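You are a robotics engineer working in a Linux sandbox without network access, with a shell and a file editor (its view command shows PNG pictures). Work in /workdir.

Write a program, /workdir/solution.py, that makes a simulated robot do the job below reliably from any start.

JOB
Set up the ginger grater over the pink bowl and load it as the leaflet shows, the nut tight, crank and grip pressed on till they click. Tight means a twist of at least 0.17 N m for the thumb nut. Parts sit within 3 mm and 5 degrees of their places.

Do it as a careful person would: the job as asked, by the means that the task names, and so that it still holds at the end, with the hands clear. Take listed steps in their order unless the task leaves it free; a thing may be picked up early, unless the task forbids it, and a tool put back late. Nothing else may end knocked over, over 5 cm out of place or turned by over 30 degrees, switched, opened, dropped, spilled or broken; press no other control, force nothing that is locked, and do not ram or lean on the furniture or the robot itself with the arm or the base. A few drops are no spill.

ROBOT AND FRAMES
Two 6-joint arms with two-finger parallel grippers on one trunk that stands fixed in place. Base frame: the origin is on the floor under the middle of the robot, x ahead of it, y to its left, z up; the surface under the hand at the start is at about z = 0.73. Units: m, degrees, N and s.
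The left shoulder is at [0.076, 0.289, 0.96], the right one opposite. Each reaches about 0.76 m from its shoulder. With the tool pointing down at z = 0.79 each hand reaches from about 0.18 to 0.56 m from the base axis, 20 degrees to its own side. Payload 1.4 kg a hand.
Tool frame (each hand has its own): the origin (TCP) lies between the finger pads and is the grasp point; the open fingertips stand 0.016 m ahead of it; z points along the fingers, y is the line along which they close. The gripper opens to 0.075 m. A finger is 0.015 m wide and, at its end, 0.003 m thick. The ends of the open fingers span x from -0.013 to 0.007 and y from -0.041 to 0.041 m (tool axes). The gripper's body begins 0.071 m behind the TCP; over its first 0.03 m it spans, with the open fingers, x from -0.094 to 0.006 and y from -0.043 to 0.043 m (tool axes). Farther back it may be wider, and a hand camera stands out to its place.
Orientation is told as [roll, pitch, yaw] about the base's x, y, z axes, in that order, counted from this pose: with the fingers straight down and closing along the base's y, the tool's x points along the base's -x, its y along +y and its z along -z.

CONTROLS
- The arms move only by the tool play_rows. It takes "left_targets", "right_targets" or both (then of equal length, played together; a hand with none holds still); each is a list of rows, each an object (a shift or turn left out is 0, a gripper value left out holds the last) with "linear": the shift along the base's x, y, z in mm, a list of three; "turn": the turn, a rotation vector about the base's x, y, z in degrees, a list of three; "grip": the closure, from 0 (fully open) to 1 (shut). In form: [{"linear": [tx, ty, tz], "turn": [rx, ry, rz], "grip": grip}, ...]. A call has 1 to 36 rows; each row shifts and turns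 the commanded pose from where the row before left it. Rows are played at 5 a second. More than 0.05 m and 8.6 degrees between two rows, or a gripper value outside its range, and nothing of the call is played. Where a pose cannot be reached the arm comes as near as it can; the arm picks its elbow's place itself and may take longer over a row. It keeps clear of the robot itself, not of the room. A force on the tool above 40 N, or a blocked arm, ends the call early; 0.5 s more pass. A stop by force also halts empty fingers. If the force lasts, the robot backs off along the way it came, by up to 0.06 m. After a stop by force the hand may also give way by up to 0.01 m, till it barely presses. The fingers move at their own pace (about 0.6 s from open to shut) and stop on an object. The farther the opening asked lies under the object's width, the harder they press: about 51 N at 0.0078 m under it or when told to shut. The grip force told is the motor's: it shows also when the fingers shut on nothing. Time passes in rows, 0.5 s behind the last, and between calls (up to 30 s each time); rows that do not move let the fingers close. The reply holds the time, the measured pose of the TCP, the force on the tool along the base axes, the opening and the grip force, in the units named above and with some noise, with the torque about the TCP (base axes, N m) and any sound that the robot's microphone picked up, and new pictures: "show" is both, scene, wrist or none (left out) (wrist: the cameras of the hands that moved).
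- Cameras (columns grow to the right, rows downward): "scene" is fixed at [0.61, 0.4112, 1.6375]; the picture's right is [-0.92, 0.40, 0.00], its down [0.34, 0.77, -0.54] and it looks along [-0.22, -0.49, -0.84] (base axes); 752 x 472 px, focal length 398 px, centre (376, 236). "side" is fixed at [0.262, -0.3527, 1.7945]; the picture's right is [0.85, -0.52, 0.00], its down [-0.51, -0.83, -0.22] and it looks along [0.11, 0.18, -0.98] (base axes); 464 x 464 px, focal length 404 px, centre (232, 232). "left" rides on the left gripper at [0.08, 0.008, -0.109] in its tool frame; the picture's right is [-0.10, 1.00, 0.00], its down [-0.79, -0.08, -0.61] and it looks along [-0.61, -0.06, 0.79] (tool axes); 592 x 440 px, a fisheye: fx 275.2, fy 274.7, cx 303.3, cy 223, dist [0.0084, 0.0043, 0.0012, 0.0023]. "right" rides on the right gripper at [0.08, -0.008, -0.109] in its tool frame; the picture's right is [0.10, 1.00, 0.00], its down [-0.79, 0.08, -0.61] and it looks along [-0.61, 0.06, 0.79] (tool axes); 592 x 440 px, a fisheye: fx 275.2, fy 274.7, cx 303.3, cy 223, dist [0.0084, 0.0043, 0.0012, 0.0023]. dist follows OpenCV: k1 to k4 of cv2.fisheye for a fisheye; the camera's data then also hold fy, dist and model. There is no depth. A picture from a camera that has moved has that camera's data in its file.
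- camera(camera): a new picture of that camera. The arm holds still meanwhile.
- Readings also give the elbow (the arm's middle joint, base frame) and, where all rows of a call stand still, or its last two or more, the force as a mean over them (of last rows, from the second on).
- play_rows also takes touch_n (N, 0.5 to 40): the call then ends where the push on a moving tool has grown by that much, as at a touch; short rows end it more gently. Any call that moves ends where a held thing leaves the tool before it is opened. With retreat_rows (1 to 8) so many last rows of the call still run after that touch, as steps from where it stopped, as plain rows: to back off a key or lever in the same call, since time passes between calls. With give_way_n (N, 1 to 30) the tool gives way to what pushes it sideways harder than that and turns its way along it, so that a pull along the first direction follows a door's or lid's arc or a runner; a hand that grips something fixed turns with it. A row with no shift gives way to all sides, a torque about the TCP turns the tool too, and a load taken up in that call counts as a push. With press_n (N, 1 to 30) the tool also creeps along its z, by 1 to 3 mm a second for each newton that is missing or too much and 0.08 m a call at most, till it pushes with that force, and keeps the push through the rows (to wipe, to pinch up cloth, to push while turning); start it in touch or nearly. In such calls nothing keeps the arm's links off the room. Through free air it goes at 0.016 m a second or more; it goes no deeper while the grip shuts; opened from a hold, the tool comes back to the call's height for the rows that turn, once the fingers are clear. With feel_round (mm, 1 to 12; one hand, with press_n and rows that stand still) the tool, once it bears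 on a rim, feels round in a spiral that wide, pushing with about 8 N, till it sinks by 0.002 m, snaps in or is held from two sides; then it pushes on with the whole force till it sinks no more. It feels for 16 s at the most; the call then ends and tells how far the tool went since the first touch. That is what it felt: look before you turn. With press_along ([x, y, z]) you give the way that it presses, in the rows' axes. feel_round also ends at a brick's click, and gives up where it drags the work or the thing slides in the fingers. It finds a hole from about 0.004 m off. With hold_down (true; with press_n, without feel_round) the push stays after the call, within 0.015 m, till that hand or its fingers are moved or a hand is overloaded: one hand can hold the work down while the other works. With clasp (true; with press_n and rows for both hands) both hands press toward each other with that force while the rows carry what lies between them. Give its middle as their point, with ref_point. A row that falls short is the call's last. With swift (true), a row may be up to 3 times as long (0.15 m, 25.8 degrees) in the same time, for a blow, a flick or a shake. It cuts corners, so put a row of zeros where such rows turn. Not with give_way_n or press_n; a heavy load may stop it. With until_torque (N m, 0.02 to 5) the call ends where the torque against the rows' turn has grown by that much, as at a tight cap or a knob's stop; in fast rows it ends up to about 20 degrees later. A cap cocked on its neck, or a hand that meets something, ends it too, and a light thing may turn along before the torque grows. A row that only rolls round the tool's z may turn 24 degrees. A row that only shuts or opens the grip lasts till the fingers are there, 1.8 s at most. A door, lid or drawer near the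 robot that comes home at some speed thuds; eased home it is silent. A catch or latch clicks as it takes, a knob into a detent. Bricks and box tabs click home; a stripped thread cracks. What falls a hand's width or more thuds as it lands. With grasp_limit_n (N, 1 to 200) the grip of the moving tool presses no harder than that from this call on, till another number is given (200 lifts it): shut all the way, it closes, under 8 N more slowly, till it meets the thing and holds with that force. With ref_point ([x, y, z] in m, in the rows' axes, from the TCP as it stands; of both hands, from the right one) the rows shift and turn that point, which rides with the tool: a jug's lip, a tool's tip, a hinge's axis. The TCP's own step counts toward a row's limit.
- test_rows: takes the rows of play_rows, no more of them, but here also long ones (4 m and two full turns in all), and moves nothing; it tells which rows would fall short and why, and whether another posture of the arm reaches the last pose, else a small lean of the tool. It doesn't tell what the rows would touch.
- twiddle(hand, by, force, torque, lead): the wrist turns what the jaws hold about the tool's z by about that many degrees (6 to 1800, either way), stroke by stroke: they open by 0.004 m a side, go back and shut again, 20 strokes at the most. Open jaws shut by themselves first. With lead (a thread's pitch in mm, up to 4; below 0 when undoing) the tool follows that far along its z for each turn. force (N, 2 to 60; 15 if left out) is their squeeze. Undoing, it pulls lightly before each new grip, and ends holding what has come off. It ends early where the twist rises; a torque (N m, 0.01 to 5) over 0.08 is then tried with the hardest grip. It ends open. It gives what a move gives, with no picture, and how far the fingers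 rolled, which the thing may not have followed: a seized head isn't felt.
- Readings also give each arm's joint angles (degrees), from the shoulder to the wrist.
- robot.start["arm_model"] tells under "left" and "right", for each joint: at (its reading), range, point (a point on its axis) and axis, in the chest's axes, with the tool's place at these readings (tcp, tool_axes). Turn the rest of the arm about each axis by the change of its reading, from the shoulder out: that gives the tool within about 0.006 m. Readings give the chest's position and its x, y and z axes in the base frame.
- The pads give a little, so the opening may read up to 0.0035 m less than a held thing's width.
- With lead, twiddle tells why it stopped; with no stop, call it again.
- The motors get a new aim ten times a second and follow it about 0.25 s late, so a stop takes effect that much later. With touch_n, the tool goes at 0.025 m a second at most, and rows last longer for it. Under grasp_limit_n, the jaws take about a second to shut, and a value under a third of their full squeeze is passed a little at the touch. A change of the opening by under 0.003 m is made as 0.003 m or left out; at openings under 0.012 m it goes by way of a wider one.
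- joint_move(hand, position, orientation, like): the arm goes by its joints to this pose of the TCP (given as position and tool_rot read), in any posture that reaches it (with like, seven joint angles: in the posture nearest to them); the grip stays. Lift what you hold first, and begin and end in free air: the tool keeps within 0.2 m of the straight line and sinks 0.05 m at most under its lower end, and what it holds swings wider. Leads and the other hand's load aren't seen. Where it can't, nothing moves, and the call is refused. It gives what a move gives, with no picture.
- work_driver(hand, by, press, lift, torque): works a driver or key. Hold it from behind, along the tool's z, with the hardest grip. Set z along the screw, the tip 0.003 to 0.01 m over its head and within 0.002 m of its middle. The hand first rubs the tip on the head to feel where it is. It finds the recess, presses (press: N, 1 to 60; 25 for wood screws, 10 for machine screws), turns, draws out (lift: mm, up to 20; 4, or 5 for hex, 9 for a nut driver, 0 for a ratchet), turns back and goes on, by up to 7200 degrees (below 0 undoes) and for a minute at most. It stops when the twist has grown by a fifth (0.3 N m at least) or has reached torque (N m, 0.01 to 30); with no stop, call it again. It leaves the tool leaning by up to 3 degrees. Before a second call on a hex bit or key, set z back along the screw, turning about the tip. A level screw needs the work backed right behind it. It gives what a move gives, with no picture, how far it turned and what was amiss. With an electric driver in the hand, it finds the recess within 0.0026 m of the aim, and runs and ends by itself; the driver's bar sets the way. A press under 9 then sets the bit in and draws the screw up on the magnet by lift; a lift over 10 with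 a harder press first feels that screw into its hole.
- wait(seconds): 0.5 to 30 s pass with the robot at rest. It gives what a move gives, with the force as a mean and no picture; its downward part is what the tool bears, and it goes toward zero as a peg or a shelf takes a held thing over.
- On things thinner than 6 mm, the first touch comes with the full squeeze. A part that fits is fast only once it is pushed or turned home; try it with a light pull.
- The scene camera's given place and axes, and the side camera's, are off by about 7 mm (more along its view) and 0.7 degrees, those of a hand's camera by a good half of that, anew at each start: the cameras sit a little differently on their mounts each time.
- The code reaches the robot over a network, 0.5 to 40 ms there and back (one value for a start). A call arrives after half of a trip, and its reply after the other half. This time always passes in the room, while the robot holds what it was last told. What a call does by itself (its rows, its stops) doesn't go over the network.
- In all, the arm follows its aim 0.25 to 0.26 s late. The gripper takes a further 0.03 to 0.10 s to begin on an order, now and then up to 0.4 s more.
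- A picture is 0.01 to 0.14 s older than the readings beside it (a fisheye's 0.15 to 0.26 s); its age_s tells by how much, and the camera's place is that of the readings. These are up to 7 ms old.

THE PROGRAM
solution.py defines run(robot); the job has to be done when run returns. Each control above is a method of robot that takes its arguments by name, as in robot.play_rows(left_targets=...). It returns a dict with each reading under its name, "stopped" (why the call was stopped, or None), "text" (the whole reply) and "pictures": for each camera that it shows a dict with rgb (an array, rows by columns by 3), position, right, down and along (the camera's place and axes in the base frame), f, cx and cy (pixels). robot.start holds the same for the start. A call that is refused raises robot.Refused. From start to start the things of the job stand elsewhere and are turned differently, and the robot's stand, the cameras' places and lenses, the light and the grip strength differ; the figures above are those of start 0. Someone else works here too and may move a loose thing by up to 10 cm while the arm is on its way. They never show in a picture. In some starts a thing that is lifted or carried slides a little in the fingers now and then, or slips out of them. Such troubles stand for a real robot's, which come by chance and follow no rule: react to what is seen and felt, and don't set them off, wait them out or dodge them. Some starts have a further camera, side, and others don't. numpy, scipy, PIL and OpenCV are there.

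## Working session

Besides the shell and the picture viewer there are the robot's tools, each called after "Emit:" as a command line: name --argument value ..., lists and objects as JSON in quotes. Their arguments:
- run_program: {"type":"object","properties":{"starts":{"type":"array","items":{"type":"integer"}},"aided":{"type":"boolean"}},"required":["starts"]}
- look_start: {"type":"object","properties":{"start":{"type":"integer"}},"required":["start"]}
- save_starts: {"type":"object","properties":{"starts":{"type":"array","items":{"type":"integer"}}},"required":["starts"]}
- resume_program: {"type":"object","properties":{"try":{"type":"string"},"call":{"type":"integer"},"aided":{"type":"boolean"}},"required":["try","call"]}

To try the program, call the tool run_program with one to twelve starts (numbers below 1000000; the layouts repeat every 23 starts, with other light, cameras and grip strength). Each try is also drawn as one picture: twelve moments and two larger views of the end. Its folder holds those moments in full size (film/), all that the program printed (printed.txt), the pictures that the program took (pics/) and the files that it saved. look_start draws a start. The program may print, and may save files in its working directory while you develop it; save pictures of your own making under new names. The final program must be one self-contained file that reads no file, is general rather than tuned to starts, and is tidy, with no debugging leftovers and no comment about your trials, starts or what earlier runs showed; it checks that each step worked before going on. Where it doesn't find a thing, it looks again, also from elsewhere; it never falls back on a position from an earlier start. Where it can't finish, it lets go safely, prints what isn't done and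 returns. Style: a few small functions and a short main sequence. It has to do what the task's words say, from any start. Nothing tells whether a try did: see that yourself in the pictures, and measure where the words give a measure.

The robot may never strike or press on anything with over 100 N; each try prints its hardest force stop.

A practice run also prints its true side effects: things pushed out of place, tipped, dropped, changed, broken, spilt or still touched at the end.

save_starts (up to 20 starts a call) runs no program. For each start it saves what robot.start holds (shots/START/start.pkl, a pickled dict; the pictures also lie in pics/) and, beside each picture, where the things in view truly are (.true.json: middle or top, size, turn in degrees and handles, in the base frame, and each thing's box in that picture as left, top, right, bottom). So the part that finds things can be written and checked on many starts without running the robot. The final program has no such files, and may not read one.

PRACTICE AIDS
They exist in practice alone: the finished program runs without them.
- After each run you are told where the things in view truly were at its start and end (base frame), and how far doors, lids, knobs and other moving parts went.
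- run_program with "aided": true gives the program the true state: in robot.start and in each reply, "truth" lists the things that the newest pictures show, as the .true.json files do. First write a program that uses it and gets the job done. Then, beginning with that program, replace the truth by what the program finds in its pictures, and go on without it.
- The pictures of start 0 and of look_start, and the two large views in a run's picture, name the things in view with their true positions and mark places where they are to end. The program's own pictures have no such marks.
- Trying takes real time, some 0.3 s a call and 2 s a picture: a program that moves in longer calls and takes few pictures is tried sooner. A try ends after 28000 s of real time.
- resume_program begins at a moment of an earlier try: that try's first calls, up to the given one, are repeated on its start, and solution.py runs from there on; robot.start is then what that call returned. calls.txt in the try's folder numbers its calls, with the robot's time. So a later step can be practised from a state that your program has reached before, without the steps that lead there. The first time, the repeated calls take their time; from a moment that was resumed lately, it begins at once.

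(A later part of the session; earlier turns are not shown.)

Emit:
run_program --starts '[254,255,256,257,258,259,260,261,262,263,264,265]'

```text
start 254: the program ran to its end; ended at 1293 s after 1000 calls; force stops 0; side effects: none; picture: runs/080_start254/film.png
truly, at the start (base frame, m): grater base middle [0.328, 0.068, 0.745], turned -91.0 degrees; catch bowl middle [0.542, 0.296, 0.76], turned -111.0 degrees; grater column middle [0.499, 0.0, 0.765], turned 173.0 degrees; drum housing middle [0.602, 0.147, 0.778], turned -72.0 degrees; grating drum middle [0.388, 0.37, 0.764], turned 106.0 degrees; feed hopper middle [0.587, 0.056, 0.758], turned 167.0 degrees; ginger chunk middle [0.372, 0.26, 0.748], turned 57.0 degrees; ginger chunk middle [0.338, 0.213, 0.748], turned -18.0 degrees; pusher middle [0.375, -0.201, 0.764], turned 138.0 degrees; thumb nut middle [0.479, -0.201, 0.739], turned 25.0 degrees; grater crank middle [0.426, -0.129, 0.74], turned 17.0 degrees; crank grip middle [0.427, -0.364, 0.742], turned 41.0 degrees; drum cradle middle [0.386, 0.379, 0.742], turned -74.0 degrees
truly, at the end (base frame, m): grater base middle [0.328, 0.067, 0.745], turned -91.0 degrees; catch bowl middle [0.329, 0.106, 0.774], turned -130.0 degrees; grater column middle [0.315, 0.007, 0.779], turned -91.0 degrees; drum housing middle [0.327, 0.013, 0.844], turned -93.0 degrees; grating drum middle [0.327, 0.016, 0.847], turned 177.0 degrees; feed hopper middle [0.326, 0.015, 0.907], turned 87.0 degrees; ginger chunk middle [0.328, 0.003, 0.89], turned 113.0 degrees; ginger chunk middle [0.326, 0.029, 0.89], turned -19.0 degrees; pusher middle [0.326, 0.016, 0.942], turned -92.0 degrees; thumb nut middle [0.275, 0.009, 0.76],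 turned -101.0 degrees; grater crank middle [0.322, -0.043, 0.821], turned 180.0 degrees; crank grip middle [0.318, -0.059, 0.793], turned -3.0 degrees; drum cradle middle [0.385, 0.379, 0.742], turned -74.0 degrees
The grater is set up and loaded.

start 255: the program ran to its end; ended at 1724 s after 1342 calls; force stops 0; side effects: none; picture: runs/080_start255/film.png
truly, at the start (base frame, m): grater base middle [0.379, -0.07, 0.745], turned 27.0 degrees; catch bowl middle [0.437, 0.233, 0.76], turned -100.0 degrees; grater column middle [0.257, -0.237, 0.765], turned -119.0 degrees; drum housing middle [0.543, -0.248, 0.778], turned -6.0 degrees; grating drum middle [0.272, 0.166, 0.764], turned 106.0 degrees; feed hopper middle [0.442, -0.223, 0.758], turned -167.0 degrees; ginger chunk middle [0.439, 0.099, 0.748], turned 0.0 degrees; ginger chunk middle [0.582, 0.279, 0.748], turned 178.0 degrees; pusher middle [0.284, -0.338, 0.764], turned -4.0 degrees; thumb nut middle [0.583, -0.423, 0.739], turned -5.0 degrees; grater crank middle [0.412, -0.394, 0.74], turned -87.0 degrees; crank grip middle [0.342, -0.457, 0.742], turned 38.0 degrees; drum cradle middle [0.269, 0.175, 0.742], turned -74.0 degrees
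truly, at the end (base frame, m): grater base middle [0.34, -0.035, 0.745], turned -115.0 degrees; catch bowl middle [0.358, 0.0, 0.774], turned -142.0 degrees; grater column middle [0.304, -0.085, 0.779], turned -115.0 degrees; drum housing middle [0.316, -0.085, 0.844], turned -114.0 degrees; grating drum middle [0.317, -0.081, 0.847], turned 156.0 degrees; feed hopper middle [0.317, -0.084, 0.907], turned -114.0 degrees; ginger chunk middle [0.311, -0.094, 0.89], turned 86.0 degrees; ginger chunk middle [0.324, -0.07, 0.89], turned 36.0 degrees; pusher middle [0.317, -0.084, 0.942], turned -114.0 degrees; thumb nut middle [0.267, -0.068, 0.76], turned 2.0 degrees; grater crank middle [0.291, -0.135, 0.821], turned 159.0 degrees; crank grip middle [0.282, -0.148, 0.793], turned -24.0 degrees; drum cradle middle [0.269, 0.175, 0.742], turned -74.0 degrees
The grater is set up and loaded.

start 256: the program ran to its end; ended at 1780 s after 1278 calls; force stops 0; side effects: none; picture: runs/080_start256/film.png
truly, at the start (base frame, m): grater base middle [0.529, -0.121, 0.745], turned 172.0 degrees; catch bowl middle [0.545, 0.14, 0.76], turned 159.0 degrees; grater column middle [0.351, -0.222, 0.765], turned -10.0 degrees; drum housing middle [0.627, -0.306, 0.778], turned -30.0 degrees; grating drum middle [0.386, 0.14, 0.764], turned 77.0 degrees; feed hopper middle [0.5, -0.605, 0.758], turned -133.0 degrees; ginger chunk middle [0.359, 0.024, 0.748], turned -36.0 degrees; ginger chunk middle [0.405, 0.314, 0.748], turned 85.0 degrees; pusher middle [0.37, -0.46, 0.764], turned 171.0 degrees; thumb nut middle [0.66, -0.492, 0.739], turned 46.0 degrees; grater crank middle [0.492, -0.318, 0.74], turned 137.0 degrees; crank grip middle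 [0.553, -0.474, 0.742], turned 151.0 degrees; drum cradle middle [0.389, 0.15, 0.742], turned -103.0 degrees
truly, at the end (base frame, m): grater base middle [0.436, -0.061, 0.745], turned -123.0 degrees; catch bowl middle [0.461, -0.046, 0.778], turned 139.0 degrees; grater column middle [0.394, -0.105, 0.779], turned -123.0 degrees; drum housing middle [0.406, -0.106, 0.844], turned -122.0 degrees; grating drum middle [0.408, -0.104, 0.847], turned 148.0 degrees; feed hopper middle [0.407, -0.105, 0.907], turned -122.0 degrees; ginger chunk middle [0.415, -0.091, 0.89], turned 33.0 degrees; ginger chunk middle [0.401, -0.112, 0.89], turned 148.0 degrees; pusher middle [0.406, -0.104, 0.943], turned -122.0 degrees; thumb nut middle [0.359, -0.083, 0.76], turned 71.0 degrees; grater crank middle [0.375, -0.154, 0.821], turned 151.0 degrees; crank grip middle [0.366, -0.167, 0.792], turned -32.0 degrees; drum cradle middle [0.389, 0.149, 0.742], turned -104.0 degrees
grip: the grip is not where it was
The grater is set up and loaded.

start 257: the program ran to its end; ended at 1537 s after 1139 calls; force stops 0; side effects: none; picture: runs/080_start257/film.png
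truly, at the start (base frame, m): grater base middle [0.313, -0.03, 0.745], turned -119.0 degrees; catch bowl middle [0.525, 0.181, 0.76], turned 91.0 degrees; grater column middle [0.273, -0.187, 0.765], turned -87.0 degrees; drum housing middle [0.522, 0.016, 0.778], turned 54.0 degrees; grating drum middle [0.253, 0.185, 0.764], turned 74.0 degrees; feed hopper middle [0.323, -0.243, 0.758], turned -174.0 degrees; ginger chunk middle [0.393, 0.32, 0.748], turned -78.0 degrees; ginger chunk middle [0.438, 0.276, 0.748], turned -18.0 degrees; pusher middle [0.31, -0.551, 0.764], turned 28.0 degrees; thumb nut middle [0.457, -0.171, 0.739], turned 135.0 degrees; grater crank middle [0.338, -0.396, 0.74], turned -134.0 degrees; crank grip middle [0.243, -0.423, 0.742], turned 104.0 degrees; drum cradle middle [0.256, 0.194, 0.742], turned -106.0 degrees
truly, at the end (base frame, m): grater base middle [0.375, 0.012, 0.745], turned -107.0 degrees; catch bowl middle [0.387, 0.048, 0.774], turned 57.0 degrees; grater column middle [0.346, -0.042, 0.779], turned -107.0 degrees; drum housing middle [0.358, -0.041, 0.844], turned -107.0 degrees; grating drum middle [0.359, -0.037, 0.847], turned 163.0 degrees; feed hopper middle [0.358, -0.039, 0.907], turned -107.0 degrees; ginger chunk middle [0.355, -0.049, 0.89], turned -50.0 degrees; ginger chunk middle [0.361, -0.023, 0.89], turned -156.0 degrees; pusher middle [0.358, -0.038, 0.943], turned 73.0 degrees; thumb nut middle [0.307, -0.03, 0.76], turned 131.0 degrees; grater crank middle [0.339, -0.094, 0.821], turned 165.0 degrees; crank grip middle [0.332, -0.108, 0.792], turned -17.0 degrees; drum cradle middle [0.256, 0.194, 0.742], turned -106.0 degrees
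The grater is set up and loaded.

start 258: the program ran to its end; ended at 1471 s after 1114 calls; force stops 0; side effects: none; picture: runs/080_start258/film.png
truly, at the start (base frame, m): grater base middle [0.484, 0.081, 0.745], turned -74.0 degrees; catch bowl middle [0.608, 0.302, 0.76], turned -179.0 degrees; grater column middle [0.44, -0.235, 0.765], turned 93.0 degrees; drum housing middle [0.57, -0.096, 0.778], turned 96.0 degrees; grating drum middle [0.299, 0.235, 0.764], turned 72.0 degrees; feed hopper middle [0.544, -0.316, 0.758], turned 24.0 degrees; ginger chunk middle [0.501, 0.393, 0.748], turned -23.0 degrees; ginger chunk middle [0.502, 0.467, 0.748], turned -40.0 degrees; pusher middle [0.399, -0.318, 0.764], turned 129.0 degrees; thumb nut middle [0.396, -0.148, 0.739], turned 133.0 degrees; grater crank middle [0.463, -0.488, 0.74], turned 180.0 degrees; crank grip middle [0.311, 0.006, 0.742], turned -39.0 degrees; drum cradle middle [0.302, 0.244, 0.742], turned -108.0 degrees
truly, at the end (base frame, m): grater base middle [0.437, 0.053, 0.745], turned -100.0 degrees; catch bowl middle [0.444, 0.091, 0.774], turned 167.0 degrees; grater column middle [0.415, -0.004, 0.779], turned -100.0 degrees; drum housing middle [0.427, 0.0, 0.844], turned -99.0 degrees; grating drum middle [0.427, 0.004, 0.847], turned 171.0 degrees; feed hopper middle [0.427, 0.002, 0.907], turned 81.0 degrees; ginger chunk middle [0.424, -0.009, 0.89], turned -32.0 degrees; ginger chunk middle [0.428, 0.018, 0.89], turned -108.0 degrees; pusher middle [0.427, 0.003, 0.943], turned -99.0 degrees; thumb nut middle [0.375, 0.003, 0.76], turned 170.0 degrees; grater crank middle [0.416, -0.054, 0.821], turned 173.0 degrees; crank grip middle [0.412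, -0.07, 0.792], turned -9.0 degrees; drum cradle middle [0.302, 0.244, 0.742], turned -108.0 degrees
The grater is set up and loaded.

start 259: the program ran to its end; ended at 1460 s after 1082 calls; force stops 0; side effects: none; picture: runs/080_start259/film.png
truly, at the start (base frame, m): grater base middle [0.476, 0.113, 0.745], turned -11.0 degrees; catch bowl middle [0.338, 0.487, 0.76], turned -154.0 degrees; grater column middle [0.385, -0.218, 0.765], turned 4.0 degrees; drum housing middle [0.374, -0.34, 0.778], turned 30.0 degrees; grating drum middle [0.304, 0.282, 0.764], turned 76.0 degrees; feed hopper middle [0.512, -0.069, 0.758], turned 171.0 degrees; ginger chunk middle [0.486, 0.411, 0.748], turned -59.0 degrees; ginger chunk middle [0.47, 0.503, 0.748], turned 117.0 degrees; pusher middle [0.598, -0.305, 0.764], turned -84.0 degrees; thumb nut middle [0.504, -0.327, 0.739], turned -168.0 degrees; grater crank middle [0.3, -0.219, 0.74], turned 91.0 degrees; crank grip middle [0.486, -0.259, 0.742], turned 105.0 degrees; drum cradle middle [0.306, 0.291, 0.742], turned -104.0 degrees
truly, at the end (base frame, m): grater base middle [0.351, 0.029, 0.745], turned -91.0 degrees; catch bowl middle [0.352, 0.068, 0.774], turned 130.0 degrees; grater column middle [0.339, -0.031, 0.779], turned -90.0 degrees; drum housing middle [0.35, -0.025, 0.844], turned -91.0 degrees; grating drum middle [0.35, -0.021, 0.847], turned 179.0 degrees; feed hopper middle [0.35, -0.024, 0.907], turned 90.0 degrees; ginger chunk middle [0.35, -0.037, 0.89], turned -78.0 degrees; ginger chunk middle [0.352, -0.011, 0.89], turned 74.0 degrees; pusher middle [0.351, -0.024, 0.942], turned -90.0 degrees; thumb nut middle [0.298, -0.03, 0.76], turned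 56.0 degrees; grater crank middle [0.346, -0.081, 0.821], turned -179.0 degrees; crank grip middle [0.343, -0.097, 0.793], turned -1.0 degrees; drum cradle middle [0.306, 0.291, 0.742], turned -104.0 degrees
thumb nut: the nut is not where it was
The grater is set up and loaded.

start 260: the program ran to its end; ended at 1480 s after 1137 calls; force stops 0; side effects: none; picture: runs/080_start260/film.png
truly, at the start (base frame, m): grater base middle [0.459, -0.043, 0.745], turned -14.0 degrees; catch bowl middle [0.614, 0.207, 0.76], turned 103.0 degrees; grater column middle [0.574, -0.334, 0.765], turned 63.0 degrees; drum housing middle [0.453, -0.223, 0.778], turned -177.0 degrees; grating drum middle [0.462, 0.228, 0.764], turned 114.0 degrees; feed hopper middle [0.448, -0.32, 0.758], turned -63.0 degrees; ginger chunk middle [0.571, 0.427, 0.748], turned -55.0 degrees; ginger chunk middle [0.553, 0.324, 0.748], turned -95.0 degrees; pusher middle [0.492, -0.523, 0.764], turned -57.0 degrees; thumb nut middle [0.516, -0.416, 0.739], turned -106.0 degrees; grater crank middle [0.425, -0.419, 0.74], turned 21.0 degrees; crank grip middle [0.366, -0.302, 0.742], turned -84.0 degrees; drum cradle middle [0.458, 0.237, 0.742], turned -66.0 degrees
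truly, at the end (base frame, m): grater base middle [0.419, 0.031, 0.745], turned -106.0 degrees; catch bowl middle [0.43, 0.068, 0.774], turned 46.0 degrees; grater column middle [0.392, -0.024, 0.779], turned -106.0 degrees; drum housing middle [0.404, -0.022, 0.844], turned -106.0 degrees; grating drum middle [0.405, -0.018, 0.847], turned 164.0 degrees; feed hopper middle [0.405, -0.02, 0.907], turned 74.0 degrees; ginger chunk middle [0.406, -0.009, 0.89], turned -103.0 degrees; ginger chunk middle [0.399, -0.034, 0.89], turned -130.0 degrees; pusher middle [0.404, -0.019, 0.943], turned 75.0 degrees; thumb nut middle [0.353, -0.013, 0.76], turned -46.0 degrees; grater crank middle [0.387, -0.076, 0.821], turned 167.0 degrees; crank grip middle [0.382, -0.09, 0.792], turned -16.0 degrees; drum cradle middle [0.457, 0.236, 0.742], turned -66.0 degrees
grip: the grip is not where it was
The grater is set up and loaded.

start 261: the program ran to its end; ended at 1882 s after 1369 calls; force stops 0; side effects: none; picture: runs/080_start261/film.png
truly, at the start (base frame, m): grater base middle [0.587, -0.201, 0.745], turned 44.0 degrees; catch bowl middle [0.609, 0.03, 0.76], turned 10.0 degrees; grater column middle [0.339, -0.213, 0.765], turned 9.0 degrees; drum housing middle [0.402, -0.359, 0.778], turned 102.0 degrees; grating drum middle [0.48, 0.032, 0.764], turned 94.0 degrees; feed hopper middle [0.7, -0.464, 0.758], turned -158.0 degrees; ginger chunk middle [0.439, 0.221, 0.748], turned -153.0 degrees; ginger chunk middle [0.377, 0.117, 0.748], turned 81.0 degrees; pusher middle [0.403, -0.55, 0.764], turned -24.0 degrees; thumb nut middle [0.421, -0.181, 0.739], turned 103.0 degrees; grater crank middle [0.509, -0.415, 0.74], turned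 88.0 degrees; crank grip middle [0.418, -0.476, 0.742], turned -151.0 degrees; drum cradle middle [0.48, 0.042, 0.742], turned -86.0 degrees
truly, at the end (base frame, m): grater base middle [0.379, -0.116, 0.745], turned -116.0 degrees; catch bowl middle [0.396, -0.082, 0.774], turned 11.0 degrees; grater column middle [0.342, -0.165, 0.779], turned -116.0 degrees; drum housing middle [0.355, -0.165, 0.844], turned -114.0 degrees; grating drum middle [0.356, -0.162, 0.847], turned 156.0 degrees; feed hopper middle [0.356, -0.163, 0.907], turned -114.0 degrees; ginger chunk middle [0.359, -0.152, 0.89], turned -112.0 degrees; ginger chunk middle [0.349, -0.174, 0.89], turned 44.0 degrees; pusher middle [0.356, -0.162, 0.943], turned 66.0 degrees; thumb nut middle [0.306, -0.148, 0.76], turned 26.0 degrees; grater crank middle [0.33, -0.216, 0.821], turned 158.0 degrees; crank grip middle [0.321, -0.229, 0.792], turned -24.0 degrees
setting the base in reach: the base is not where it was
The grater is set up and loaded.

start 262: the program ran to its end; ended at 2358 s after 1715 calls; force stops 0; side effects: none; picture: runs/080_start262/film.png
truly, at the start (base frame, m): grater base middle [0.479, 0.054, 0.745], turned 15.0 degrees; catch bowl middle [0.552, 0.291, 0.76], turned 167.0 degrees; grater column middle [0.687, 0.073, 0.765], turned 140.0 degrees; drum housing middle [0.507, -0.124, 0.778], turned 38.0 degrees; grating drum middle [0.422, 0.237, 0.764], turned 95.0 degrees; feed hopper middle [0.644, -0.088, 0.758], turned 83.0 degrees; ginger chunk middle [0.665, 0.273, 0.748], turned 76.0 degrees; ginger chunk middle [0.672, 0.339, 0.748], turned -54.0 degrees; pusher middle [0.399, -0.319, 0.764], turned 121.0 degrees; thumb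 nut middle [0.468, -0.216, 0.739], turned -148.0 degrees; grater crank middle [0.774, -0.304, 0.74], turned 92.0 degrees; crank grip middle [0.555, -0.297, 0.742], turned -34.0 degrees; drum cradle middle [0.421, 0.247, 0.742], turned -85.0 degrees
truly, at the end (base frame, m): grater base middle [0.422, 0.022, 0.745], turned -101.0 degrees; catch bowl middle [0.43, 0.059, 0.775], turned 152.0 degrees; grater column middle [0.399, -0.035, 0.779], turned -101.0 degrees; drum housing middle [0.411, -0.032, 0.844], turned -100.0 degrees; grating drum middle [0.412, -0.028, 0.847], turned 170.0 degrees; feed hopper middle [0.412, -0.031, 0.907], turned 80.0 degrees; ginger chunk middle [0.413, -0.014, 0.89], turned -13.0 degrees; ginger chunk middle [0.408, -0.041, 0.89], turned -99.0 degrees; pusher middle [0.411, -0.031, 0.943], turned 80.0 degrees; thumb nut middle [0.36, -0.028, 0.76], turned -179.0 degrees; grater crank middle [0.401, -0.087, 0.821], turned 175.0 degrees; crank grip middle [0.398, -0.103, 0.792], turned -10.0 degrees; drum cradle middle [0.421, 0.246, 0.742], turned -85.0 degrees
setting the base in reach: the crank slipped out of the fingers
The grater is set up and loaded.

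start 263: the program ran to its end; ended at 1486 s after 1120 calls; force stops 0; side effects: none; picture: runs/080_start263/film.png
truly, at the start (base frame, m): grater base middle [0.395, -0.021, 0.745], turned -157.0 degrees; catch bowl middle [0.499, 0.242, 0.76], turned -25.0 degrees; grater column middle [0.303, -0.242, 0.765], turned -80.0 degrees; drum housing middle [0.618, -0.141, 0.778], turned 103.0 degrees; grating drum middle [0.287, 0.225, 0.764], turned 85.0 degrees; feed hopper middle [0.483, -0.268, 0.758], turned -103.0 degrees; ginger chunk middle [0.441, 0.409, 0.748], turned 66.0 degrees; ginger chunk middle [0.487, 0.125, 0.748], turned -175.0 degrees; pusher middle [0.632, -0.25, 0.764], turned -51.0 degrees; thumb nut middle [0.287, -0.461, 0.739], turned -97.0 degrees; grater crank middle [0.608, -0.412, 0.74], turned -92.0 degrees; crank grip middle [0.584, -0.04, 0.742], turned 80.0 degrees; drum cradle middle [0.288, 0.235, 0.742], turned -95.0 degrees
truly, at the end (base frame, m): grater base middle [0.39, -0.031, 0.745], turned -110.0 degrees; catch bowl middle [0.404, 0.005, 0.775], turned -65.0 degrees; grater column middle [0.358, -0.083, 0.779], turned -110.0 degrees; drum housing middle [0.371, -0.082, 0.844], turned -112.0 degrees; grating drum middle [0.372, -0.079, 0.847], turned 158.0 degrees; feed hopper middle [0.371, -0.081, 0.907], turned -112.0 degrees; ginger chunk middle [0.367, -0.089, 0.89], turned 3.0 degrees; ginger chunk middle [0.379, -0.066, 0.89], turned 154.0 degrees; pusher middle [0.37, -0.08, 0.943], turned -112.0 degrees; thumb nut middle [0.32, -0.069, 0.76], turned 19.0 degrees; grater crank middle [0.348, -0.133, 0.821], turned 160.0 degrees; crank grip middle [0.34, -0.147, 0.792], turned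 -22.0 degrees; drum cradle middle [0.288, 0.235, 0.742], turned -95.0 degrees
The grater is set up and loaded.

start 264: the program ran to its end; ended at 1730 s after 1285 calls; force stops 0; side effects: none; picture: runs/080_start264/film.png
truly, at the start (base frame, m): grater base middle [0.423, -0.041, 0.745], turned -26.0 degrees; catch bowl middle [0.536, 0.238, 0.76], turned -69.0 degrees; grater column middle [0.484, -0.211, 0.765], turned -105.0 degrees; drum housing middle [0.601, -0.407, 0.778], turned 24.0 degrees; grating drum middle [0.31, 0.15, 0.764], turned 78.0 degrees; feed hopper middle [0.445, -0.294, 0.758], turned -32.0 degrees; ginger chunk middle [0.46, 0.465, 0.748], turned -116.0 degrees; ginger chunk middle [0.307, 0.287, 0.748], turned 88.0 degrees; pusher middle [0.419, -0.533, 0.764], turned 24.0 degrees; thumb nut middle [0.366, -0.181, 0.739], turned -17.0 degrees; grater crank middle [0.419, -0.39, 0.74], turned -155.0 degrees; crank grip middle [0.37, -0.254, 0.742], turned -84.0 degrees; drum cradle middle [0.312, 0.159, 0.742], turned -102.0 degrees; leaflet middle [0.689, -0.129, 0.863], turned -86.0 degrees
truly, at the end (base frame, m): grater base middle [0.403, 0.029, 0.745], turned -110.0 degrees; catch bowl middle [0.416, 0.066, 0.774], turned -101.0 degrees; grater column middle [0.371, -0.023, 0.779], turned -110.0 degrees; drum housing middle [0.383, -0.022, 0.844], turned -110.0 degrees; grating drum middle [0.384, -0.019, 0.847], turned 160.0 degrees; feed hopper middle [0.383, -0.02, 0.907], turned 71.0 degrees; ginger chunk middle [0.38, -0.028, 0.89], turned 167.0 degrees; ginger chunk middle [0.391, -0.005, 0.89], turned 91.0 degrees; pusher middle [0.383, -0.021, 0.942], turned 71.0 degrees; thumb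 nut middle [0.333, -0.009, 0.76], turned 139.0 degrees; grater crank middle [0.362, -0.074, 0.821], turned 163.0 degrees; crank grip middle [0.353, -0.088, 0.793], turned -20.0 degrees; drum cradle middle [0.312, 0.159, 0.742], turned -102.0 degrees
crank: the right hand met something
The grater is set up and loaded.

start 265: the program ran to its end; ended at 1586 s after 1117 calls; force stops 0; side effects: none; picture: runs/080_start265/film.png
truly, at the start (base frame, m): grater base middle [0.314, -0.065, 0.745], turned -139.0 degrees; catch bowl middle [0.517, 0.066, 0.76], turned 4.0 degrees; grater column middle [0.247, -0.318, 0.765], turned 35.0 degrees; drum housing middle [0.511, -0.307, 0.778], turned 79.0 degrees; grating drum middle [0.393, 0.21, 0.764], turned 94.0 degrees; feed hopper middle [0.631, -0.495, 0.758], turned 117.0 degrees; ginger chunk middle [0.271, 0.215, 0.748], turned 103.0 degrees; ginger chunk middle [0.557, 0.303, 0.748], turned -171.0 degrees; pusher middle [0.409, -0.431, 0.764], turned -115.0 degrees; thumb nut middle [0.325, -0.378, 0.739], turned 123.0 degrees; grater crank middle [0.507, -0.408, 0.74], turned -6.0 degrees; crank grip middle [0.403, -0.567, 0.742], turned -13.0 degrees; drum cradle middle [0.392, 0.22, 0.742], turned -86.0 degrees
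truly, at the end (base frame, m): grater base middle [0.359, -0.07, 0.745], turned -117.0 degrees; catch bowl middle [0.377, -0.036, 0.774], turned -19.0 degrees; grater column middle [0.321, -0.118, 0.779], turned -117.0 degrees; drum housing middle [0.334, -0.118, 0.844], turned -116.0 degrees; grating drum middle [0.335, -0.115, 0.847], turned 153.0 degrees; feed hopper middle [0.335, -0.117, 0.907], turned -116.0 degrees; ginger chunk middle [0.339, -0.103, 0.89], turned 76.0 degrees; ginger chunk middle [0.327, -0.128, 0.89], turned 13.0 degrees; pusher middle [0.335, -0.116, 0.943], turned -116.0 degrees; thumb nut middle [0.285, -0.1, 0.76], turned -16.0 degrees; grater crank middle [0.307, -0.168, 0.821], turned 156.0 degrees; crank grip middle [0.297, -0.181, 0.792], turned -27.0 degrees; drum cradle middle [0.392, 0.219, 0.742], turned -86.0 degrees
column: the column slipped out of the fingers
The grater is set up and loaded.
```

```bash
cd /workdir; cmp solution.py old/solution_080.py && echo same; python3 - <<'E'
import numpy as np
# start: base x,y,yaw ; bowl ; column ; housing ; drum ; hopper ; pusher ; nut ; grip
T={254:[(328,67,-91),(329,106,774),(315,7,779),(327,13,844),(327,16,847),(326,15,907),(326,16,942),(275,9,760),(318,-59,793)],
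255:[(340,-35,-115),(358,0,774),(304,-85,779),(316,-85,844),(317,-81,847),(317,-84,907),(317,-84,942),(267,-68,760),(282,-148,793)],
256:[(436,-61,-123),(461,-46,778),(394,-105,779),(406,-106,844),(408,-104,847),(407,-105,907),(406,-104,943),(359,-83,760),(366,-167,792)],
257:[(375,12,-107),(387,48,774),(346,-42,779),(358,-41,844),(359,-37,847),(358,-39,907),(358,-38,943),(307,-30,760),(332,-108,792)],
258:[(437,53,-100),(444,91,774),(415,-4,779),(427,0,844),(427,4,847),(427,2,907),(427,3,943),(375,3,760),(412,-70,792)],
259:[(351,29,-91),(352,68,774),(339,-31,779),(350,-25,844),(350,-21,847),(350,-24,907),(351,-24,942),(298,-30,760),(343,-97,793)],
260:[(419,31,-106),(430,68,774),(392,-24,779),(404,-22,844),(405,-18,847),(405,-20,907),(404,-19,943),(353,-13,760),(382,-90,792)],
261:[(379,-116,-116),(396,-82,774),(342,-165,779),(355,-165,844),(356,-162,847),(356,-163,907),(356,-162,943),(306,-148,760),(321,-229,792)],
262:[(422,22,-101),(430,59,775),(399,-35,779),(411,-32,844),(412,-28,847),(412,-31,907),(411,-31,943),(360,-28,760),(398,-103,792)],
263:[(390,-31,-110),(404,5,775),(358,-83,779),(371,-82,844),(372,-79,847),(371,-81,907),(370,-80,943),(320,-69,760),(340,-147,792)],
264:[(403,29,-110),(416,66,774),(371,-23,779),(383,-22,844),(384,-19,847),(383,-20,907),(383,-21,942),(333,-9,760),(353,-88,793)],
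265:[(359,-70,-117),(377,-36,774),(321,-118,779),(334,-118,844),(335,-115,847),(335,-117,907),(335,-116,943),(285,-100,760),(297,-181,792)]}
L={}
for s,(b,*ps) in T.items():
    a=np.radians(b[2]); R=np.array([[np.cos(a),np.sin(a),0],[-np.sin(a),np.cos(a),0],[0,0,1]])
    L[s]=(np.array(ps)-(b[0],b[1],0))@R.T
M=np.median(list(L.values()),0); print(M.round(1).tolist())
print('      bowl col hous drum hopp push nut grip')
for s in L: print(s,np.linalg.norm(L[s]-M,axis=1).round(1), (L[s]-M)[0].round(1))
E
cat src/76_base* | tail -40; ls runs/080_start256/pics | grep png | awk -F_ '{print $1 substr($2,1,1)}' | sort -n | tr '\n' ' '
```

```text
same
[[-38.6, 0.5, 774.0], [60.2, -11.8, 779.0], [54.5, -0.5, 844.0], [51.1, -0.5, 847.0], [52.9, -0.2, 907.0], [52.6, -0.9, 943.0], [60.2, -52.3, 760.0], [127.0, -4.8, 792.0]]
      bowl col hous drum hopp push nut grip
254 [0.4 0.2 0.6 0.4 1.2 1.9 1.3 3.2] [-0.4 -0.2  0. ]
255 [1.3 0.5 1.  0.9 1.2 2.  0.6 1. ] [-0.7  1.   0. ]
256 [17.9  0.6  0.4  0.5  0.2  0.9  0.4  3.9] [12.4 12.3  4. ]
257 [0.8 0.2 1.2 0.6 1.4 0.8 0.5 1.3] [0.7 0.5 0. ]
258 [0.2 0.2 0.6 1.4 1.2 1.6 0.2 2.2] [-0.  -0.2  0. ]
259 [0.4 0.8 0.6 1.2 0.2 2.1 0.4 1.6] [-0.4 -0.2  0. ]
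260 [0.1 1.  0.9 0.6 0.8 0.5 1.  2.7] [ 0.  -0.1  0. ]
261 [0.6 0.1 0.4 0.3 0.6 1.2 0.9 2.2] [ 0.6 -0.1  0. ]
262 [1.3 0.2 0.6 0.3 1.2 1.5 1.2 5.1] [0.8 0.3 1. ]
263 [1.1 0.6 0.1 0.1 0.8 1.2 0.7 2.6] [-0.   0.4  1. ]
264 [1.1 0.6 0.9 1.  1.8 1.8 0.7 2.4] [-0.6 -0.9  0. ]
265 [0.2 0.3 0.4 0.5 0.2 0.8 0.1 0.1] [0.1 0.1 0. ]
        haul(arm, moves, way)
        lay_down(base, on_table(spots[-1].real, spots[-1].imag, np.angle(headings[-1], deg=True)), 15)
    finally:
        let_go(arm)
    return []


def shadowed(world):
    """The parts that will be hard to pick up once the grater stands on its base."""
    parts = [t for t in world.loose if t is not world.base]
    costs = {t: lifting_cost(t, *parts) for t in parts if t.kind in (CRANK, GRIP, HOPPER, GINGER, PUSHER)}
    world.base.shape = TOWER
    things = [t for t in costs if lifting_cost(t, *parts) >= costs[t] + 2]
    world.base.shape = BASE.shape
    return things


def site_base(world):
    barred = []
    for _ in range(20):
        locate(world.base)
        drags, in_the_way = plan_drags(world, barred)
        path = [world.base.pose, *(on_table(s.real, s.imag, np.angle(h, deg=True)) for _, *way in drags for s, h in zip(*way))]
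        world.kept = np.array([*path, path[-1] @ shift(90), path[-1] @ shift(-40)])
        if in_the_way := in_the_way or not drags and shadowed(world):
            clear_away(in_the_way[0])
        elif drags:
            barred += drag(world, *drags[0])
        else:
            return
    raise Setback("the base does not get to where both arms reach it")


def fit_on_base(seat):
    """Fits a part on the base, which is first brought back if it was not seen in its place."""
    if seat.host.known < 1:
        site_base(seat.host.world)
    fit_part(seat)


000l 000r 000s 000s 002l 005r 007l 010l 013l 016l 020r 023r 026r 029r 032r 036r 039r 044r 046r 048r 053r 056r 072r 076r 078r 080r 097r 101r 103r 105r 119r 122r 124r 126r 148r 151r 153r 155r 172r 176l 179l 181l 183l 191l 194l 196r 197r 200l 201r 204l 205r 216l 217r 220r 225r 227r 229r 237r 242r 245l 246l 249l 250r 254l 255r 273l 274r 280r 284r 286r 288r 296r 299r 314r 317r 319r 321r 327r 332r 335l 336l 339l 340r 343l 344r 414r 476r 539r 600r 648l 649r 652r 656r 659r 661r 669r 673r 676l 677l 680l 681r 684l 685r 706l 707r 711l 715l 717l 719l 724l 728l 730r 731r 734l 735r 738l 739r 770l 771r 774r 779r 782r 784r 786r 793r 795r 810r 812r 816r 818r 820r 826r 828r 842r 845r 847r 849r 853r 859l 861l 863l 878r 879l 880l 883l 884r 887l 888r 906l 907r 922l 923r 928r 930r 932r 952r 954r 957r 960r 963r 967r 969r 973r 975r 977r 982r 985r 998r 1001r 1003r 1005r 1011r 1014r 1015l 1016l 1017r 1020l 1021r 1024l 1025r 1041l 1042r 1046r 1048r 1050r 1062r 1067l 1069l 1071l 1089r 1092r 1095r 1097r 1099r 1107r 1111r 1113l 1114l 1117l 1118r 1122l 1123r 1141l 1142r 1146l 1149l 1151l 1153l 1158l 1161l 1174l 1180r 1182r 1184r 1192r 1195r 1197l 1198l 1201l 1202r 1205l 1206r 1229l 1232l 1238r 1240r 1242r 1247r 1250r 1252l 1253l 1256l 1257r 1260l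 1261r 1286l 1289r 1293r 1295r 1297r 1305r 1310r 1312l 1313l 1316l 1317r 1320l 1321r 1337l 1338r 
```

View /workdir/runs/080_start256/film.png

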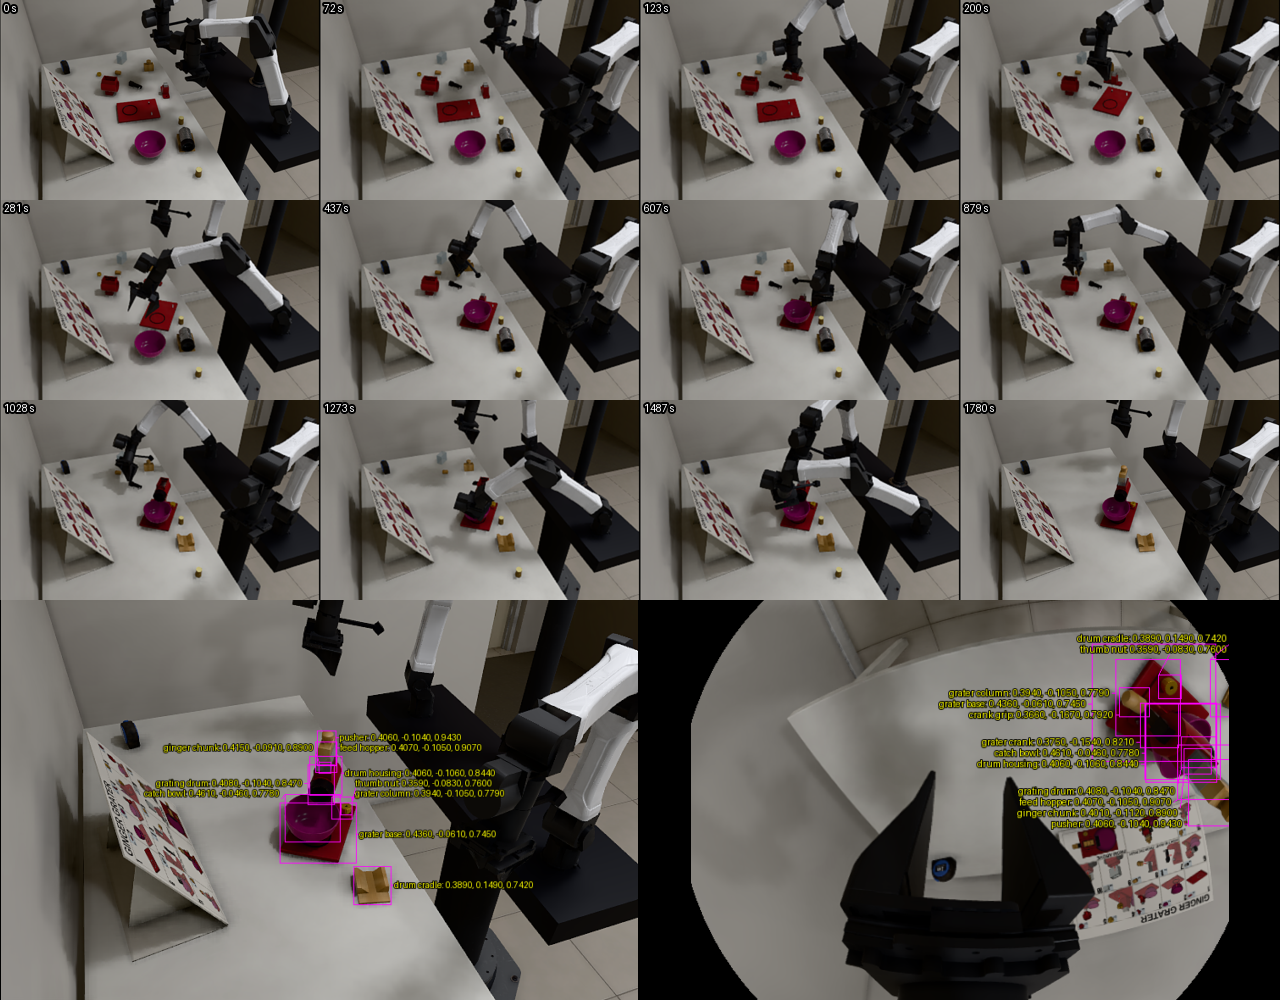

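```bash
cd /workdir; cmp solution.py old/solution_080.py && echo same; wc -l solution.py; cat src/80_job*; ls runs/080_start256/pics | wc -l
```

```text
same
2273 solution.py
# ---------------------------------------------------------------- the job

def steps(w):
    """The steps in the leaflet's order, each a name, a function and its argument."""
    return [("finding the parts", survey, w),
            ("setting the base in reach", site_base, w),
            ("bowl", fit_on_base, Seat(w.bowl, w.base, shift(-39, 0, 15.7), 3, push=2)),
            ("column", fit_on_base, Seat(w.column, w.base, shift(60, -11, 15.2), 15.8)),
            ("thumb nut", fit_nut, w),
            ("housing", fit_part, Seat(w.housing, w.column, shift(-5.5, 11, 52), 18)),
            ("drum", fit_drum, w),
            ("crank", fit_crank, w),
            ("grip", fit_grip, w),
            ("letting the crank hang", hang_crank, w),
            ("hopper", fit_hopper, w),
            ("first ginger", load_ginger, w.ginger),
            ("second ginger", load_ginger, w.second_ginger),
            ("pusher", fit_part, Seat(w.pusher, w.hopper, shift(z=29), 27, push=2))]


def free_hands(arms):
    """Puts down what the hands carry, and lets go of what they hold."""
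    for arm in arms * 3:
        with contextlib.suppress(Setback):
            if arm.held:
                put_aside(arm, free_spots(arm.held))
            elif arm.busy:
                let_go(arm)


def attempt(world, name, step, argument):
    """Tries a step a few times, and tells whether it worked. The drum stays held while the crank stands out sideways."""
    for _ in range(8):
        try:
            step(argument)
            return True
        except (Setback, world.robot.Refused) as trouble:
            print(f"{name}: {trouble}")
            free_hands([world.right] if name in ("crank", "grip") and world.crank.fitted else world.arms)
    return False


def run(robot):
    world = World(robot)
    left = [name for name, *_ in itertools.dropwhile(lambda step: attempt(world, *step), steps(world))]
    free_hands(world.arms)
    for arm in world.arms:
        with contextlib.suppress(Setback):
            rest(arm)
    print("Not done: " + ", ".join(left) if left else "The grater is set up and loaded.")
500
```

```bash
cd /workdir; python3 dev/crop.py 080_start256 '(.457,-.03,.78)' 216 217 273 274 344 648 649 706 707 770 771 923 1042 1089; cat runs/080_start256/printed.txt | tail -30
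```

```text
grip: the grip is not where it was
The grater is set up and loaded.
```

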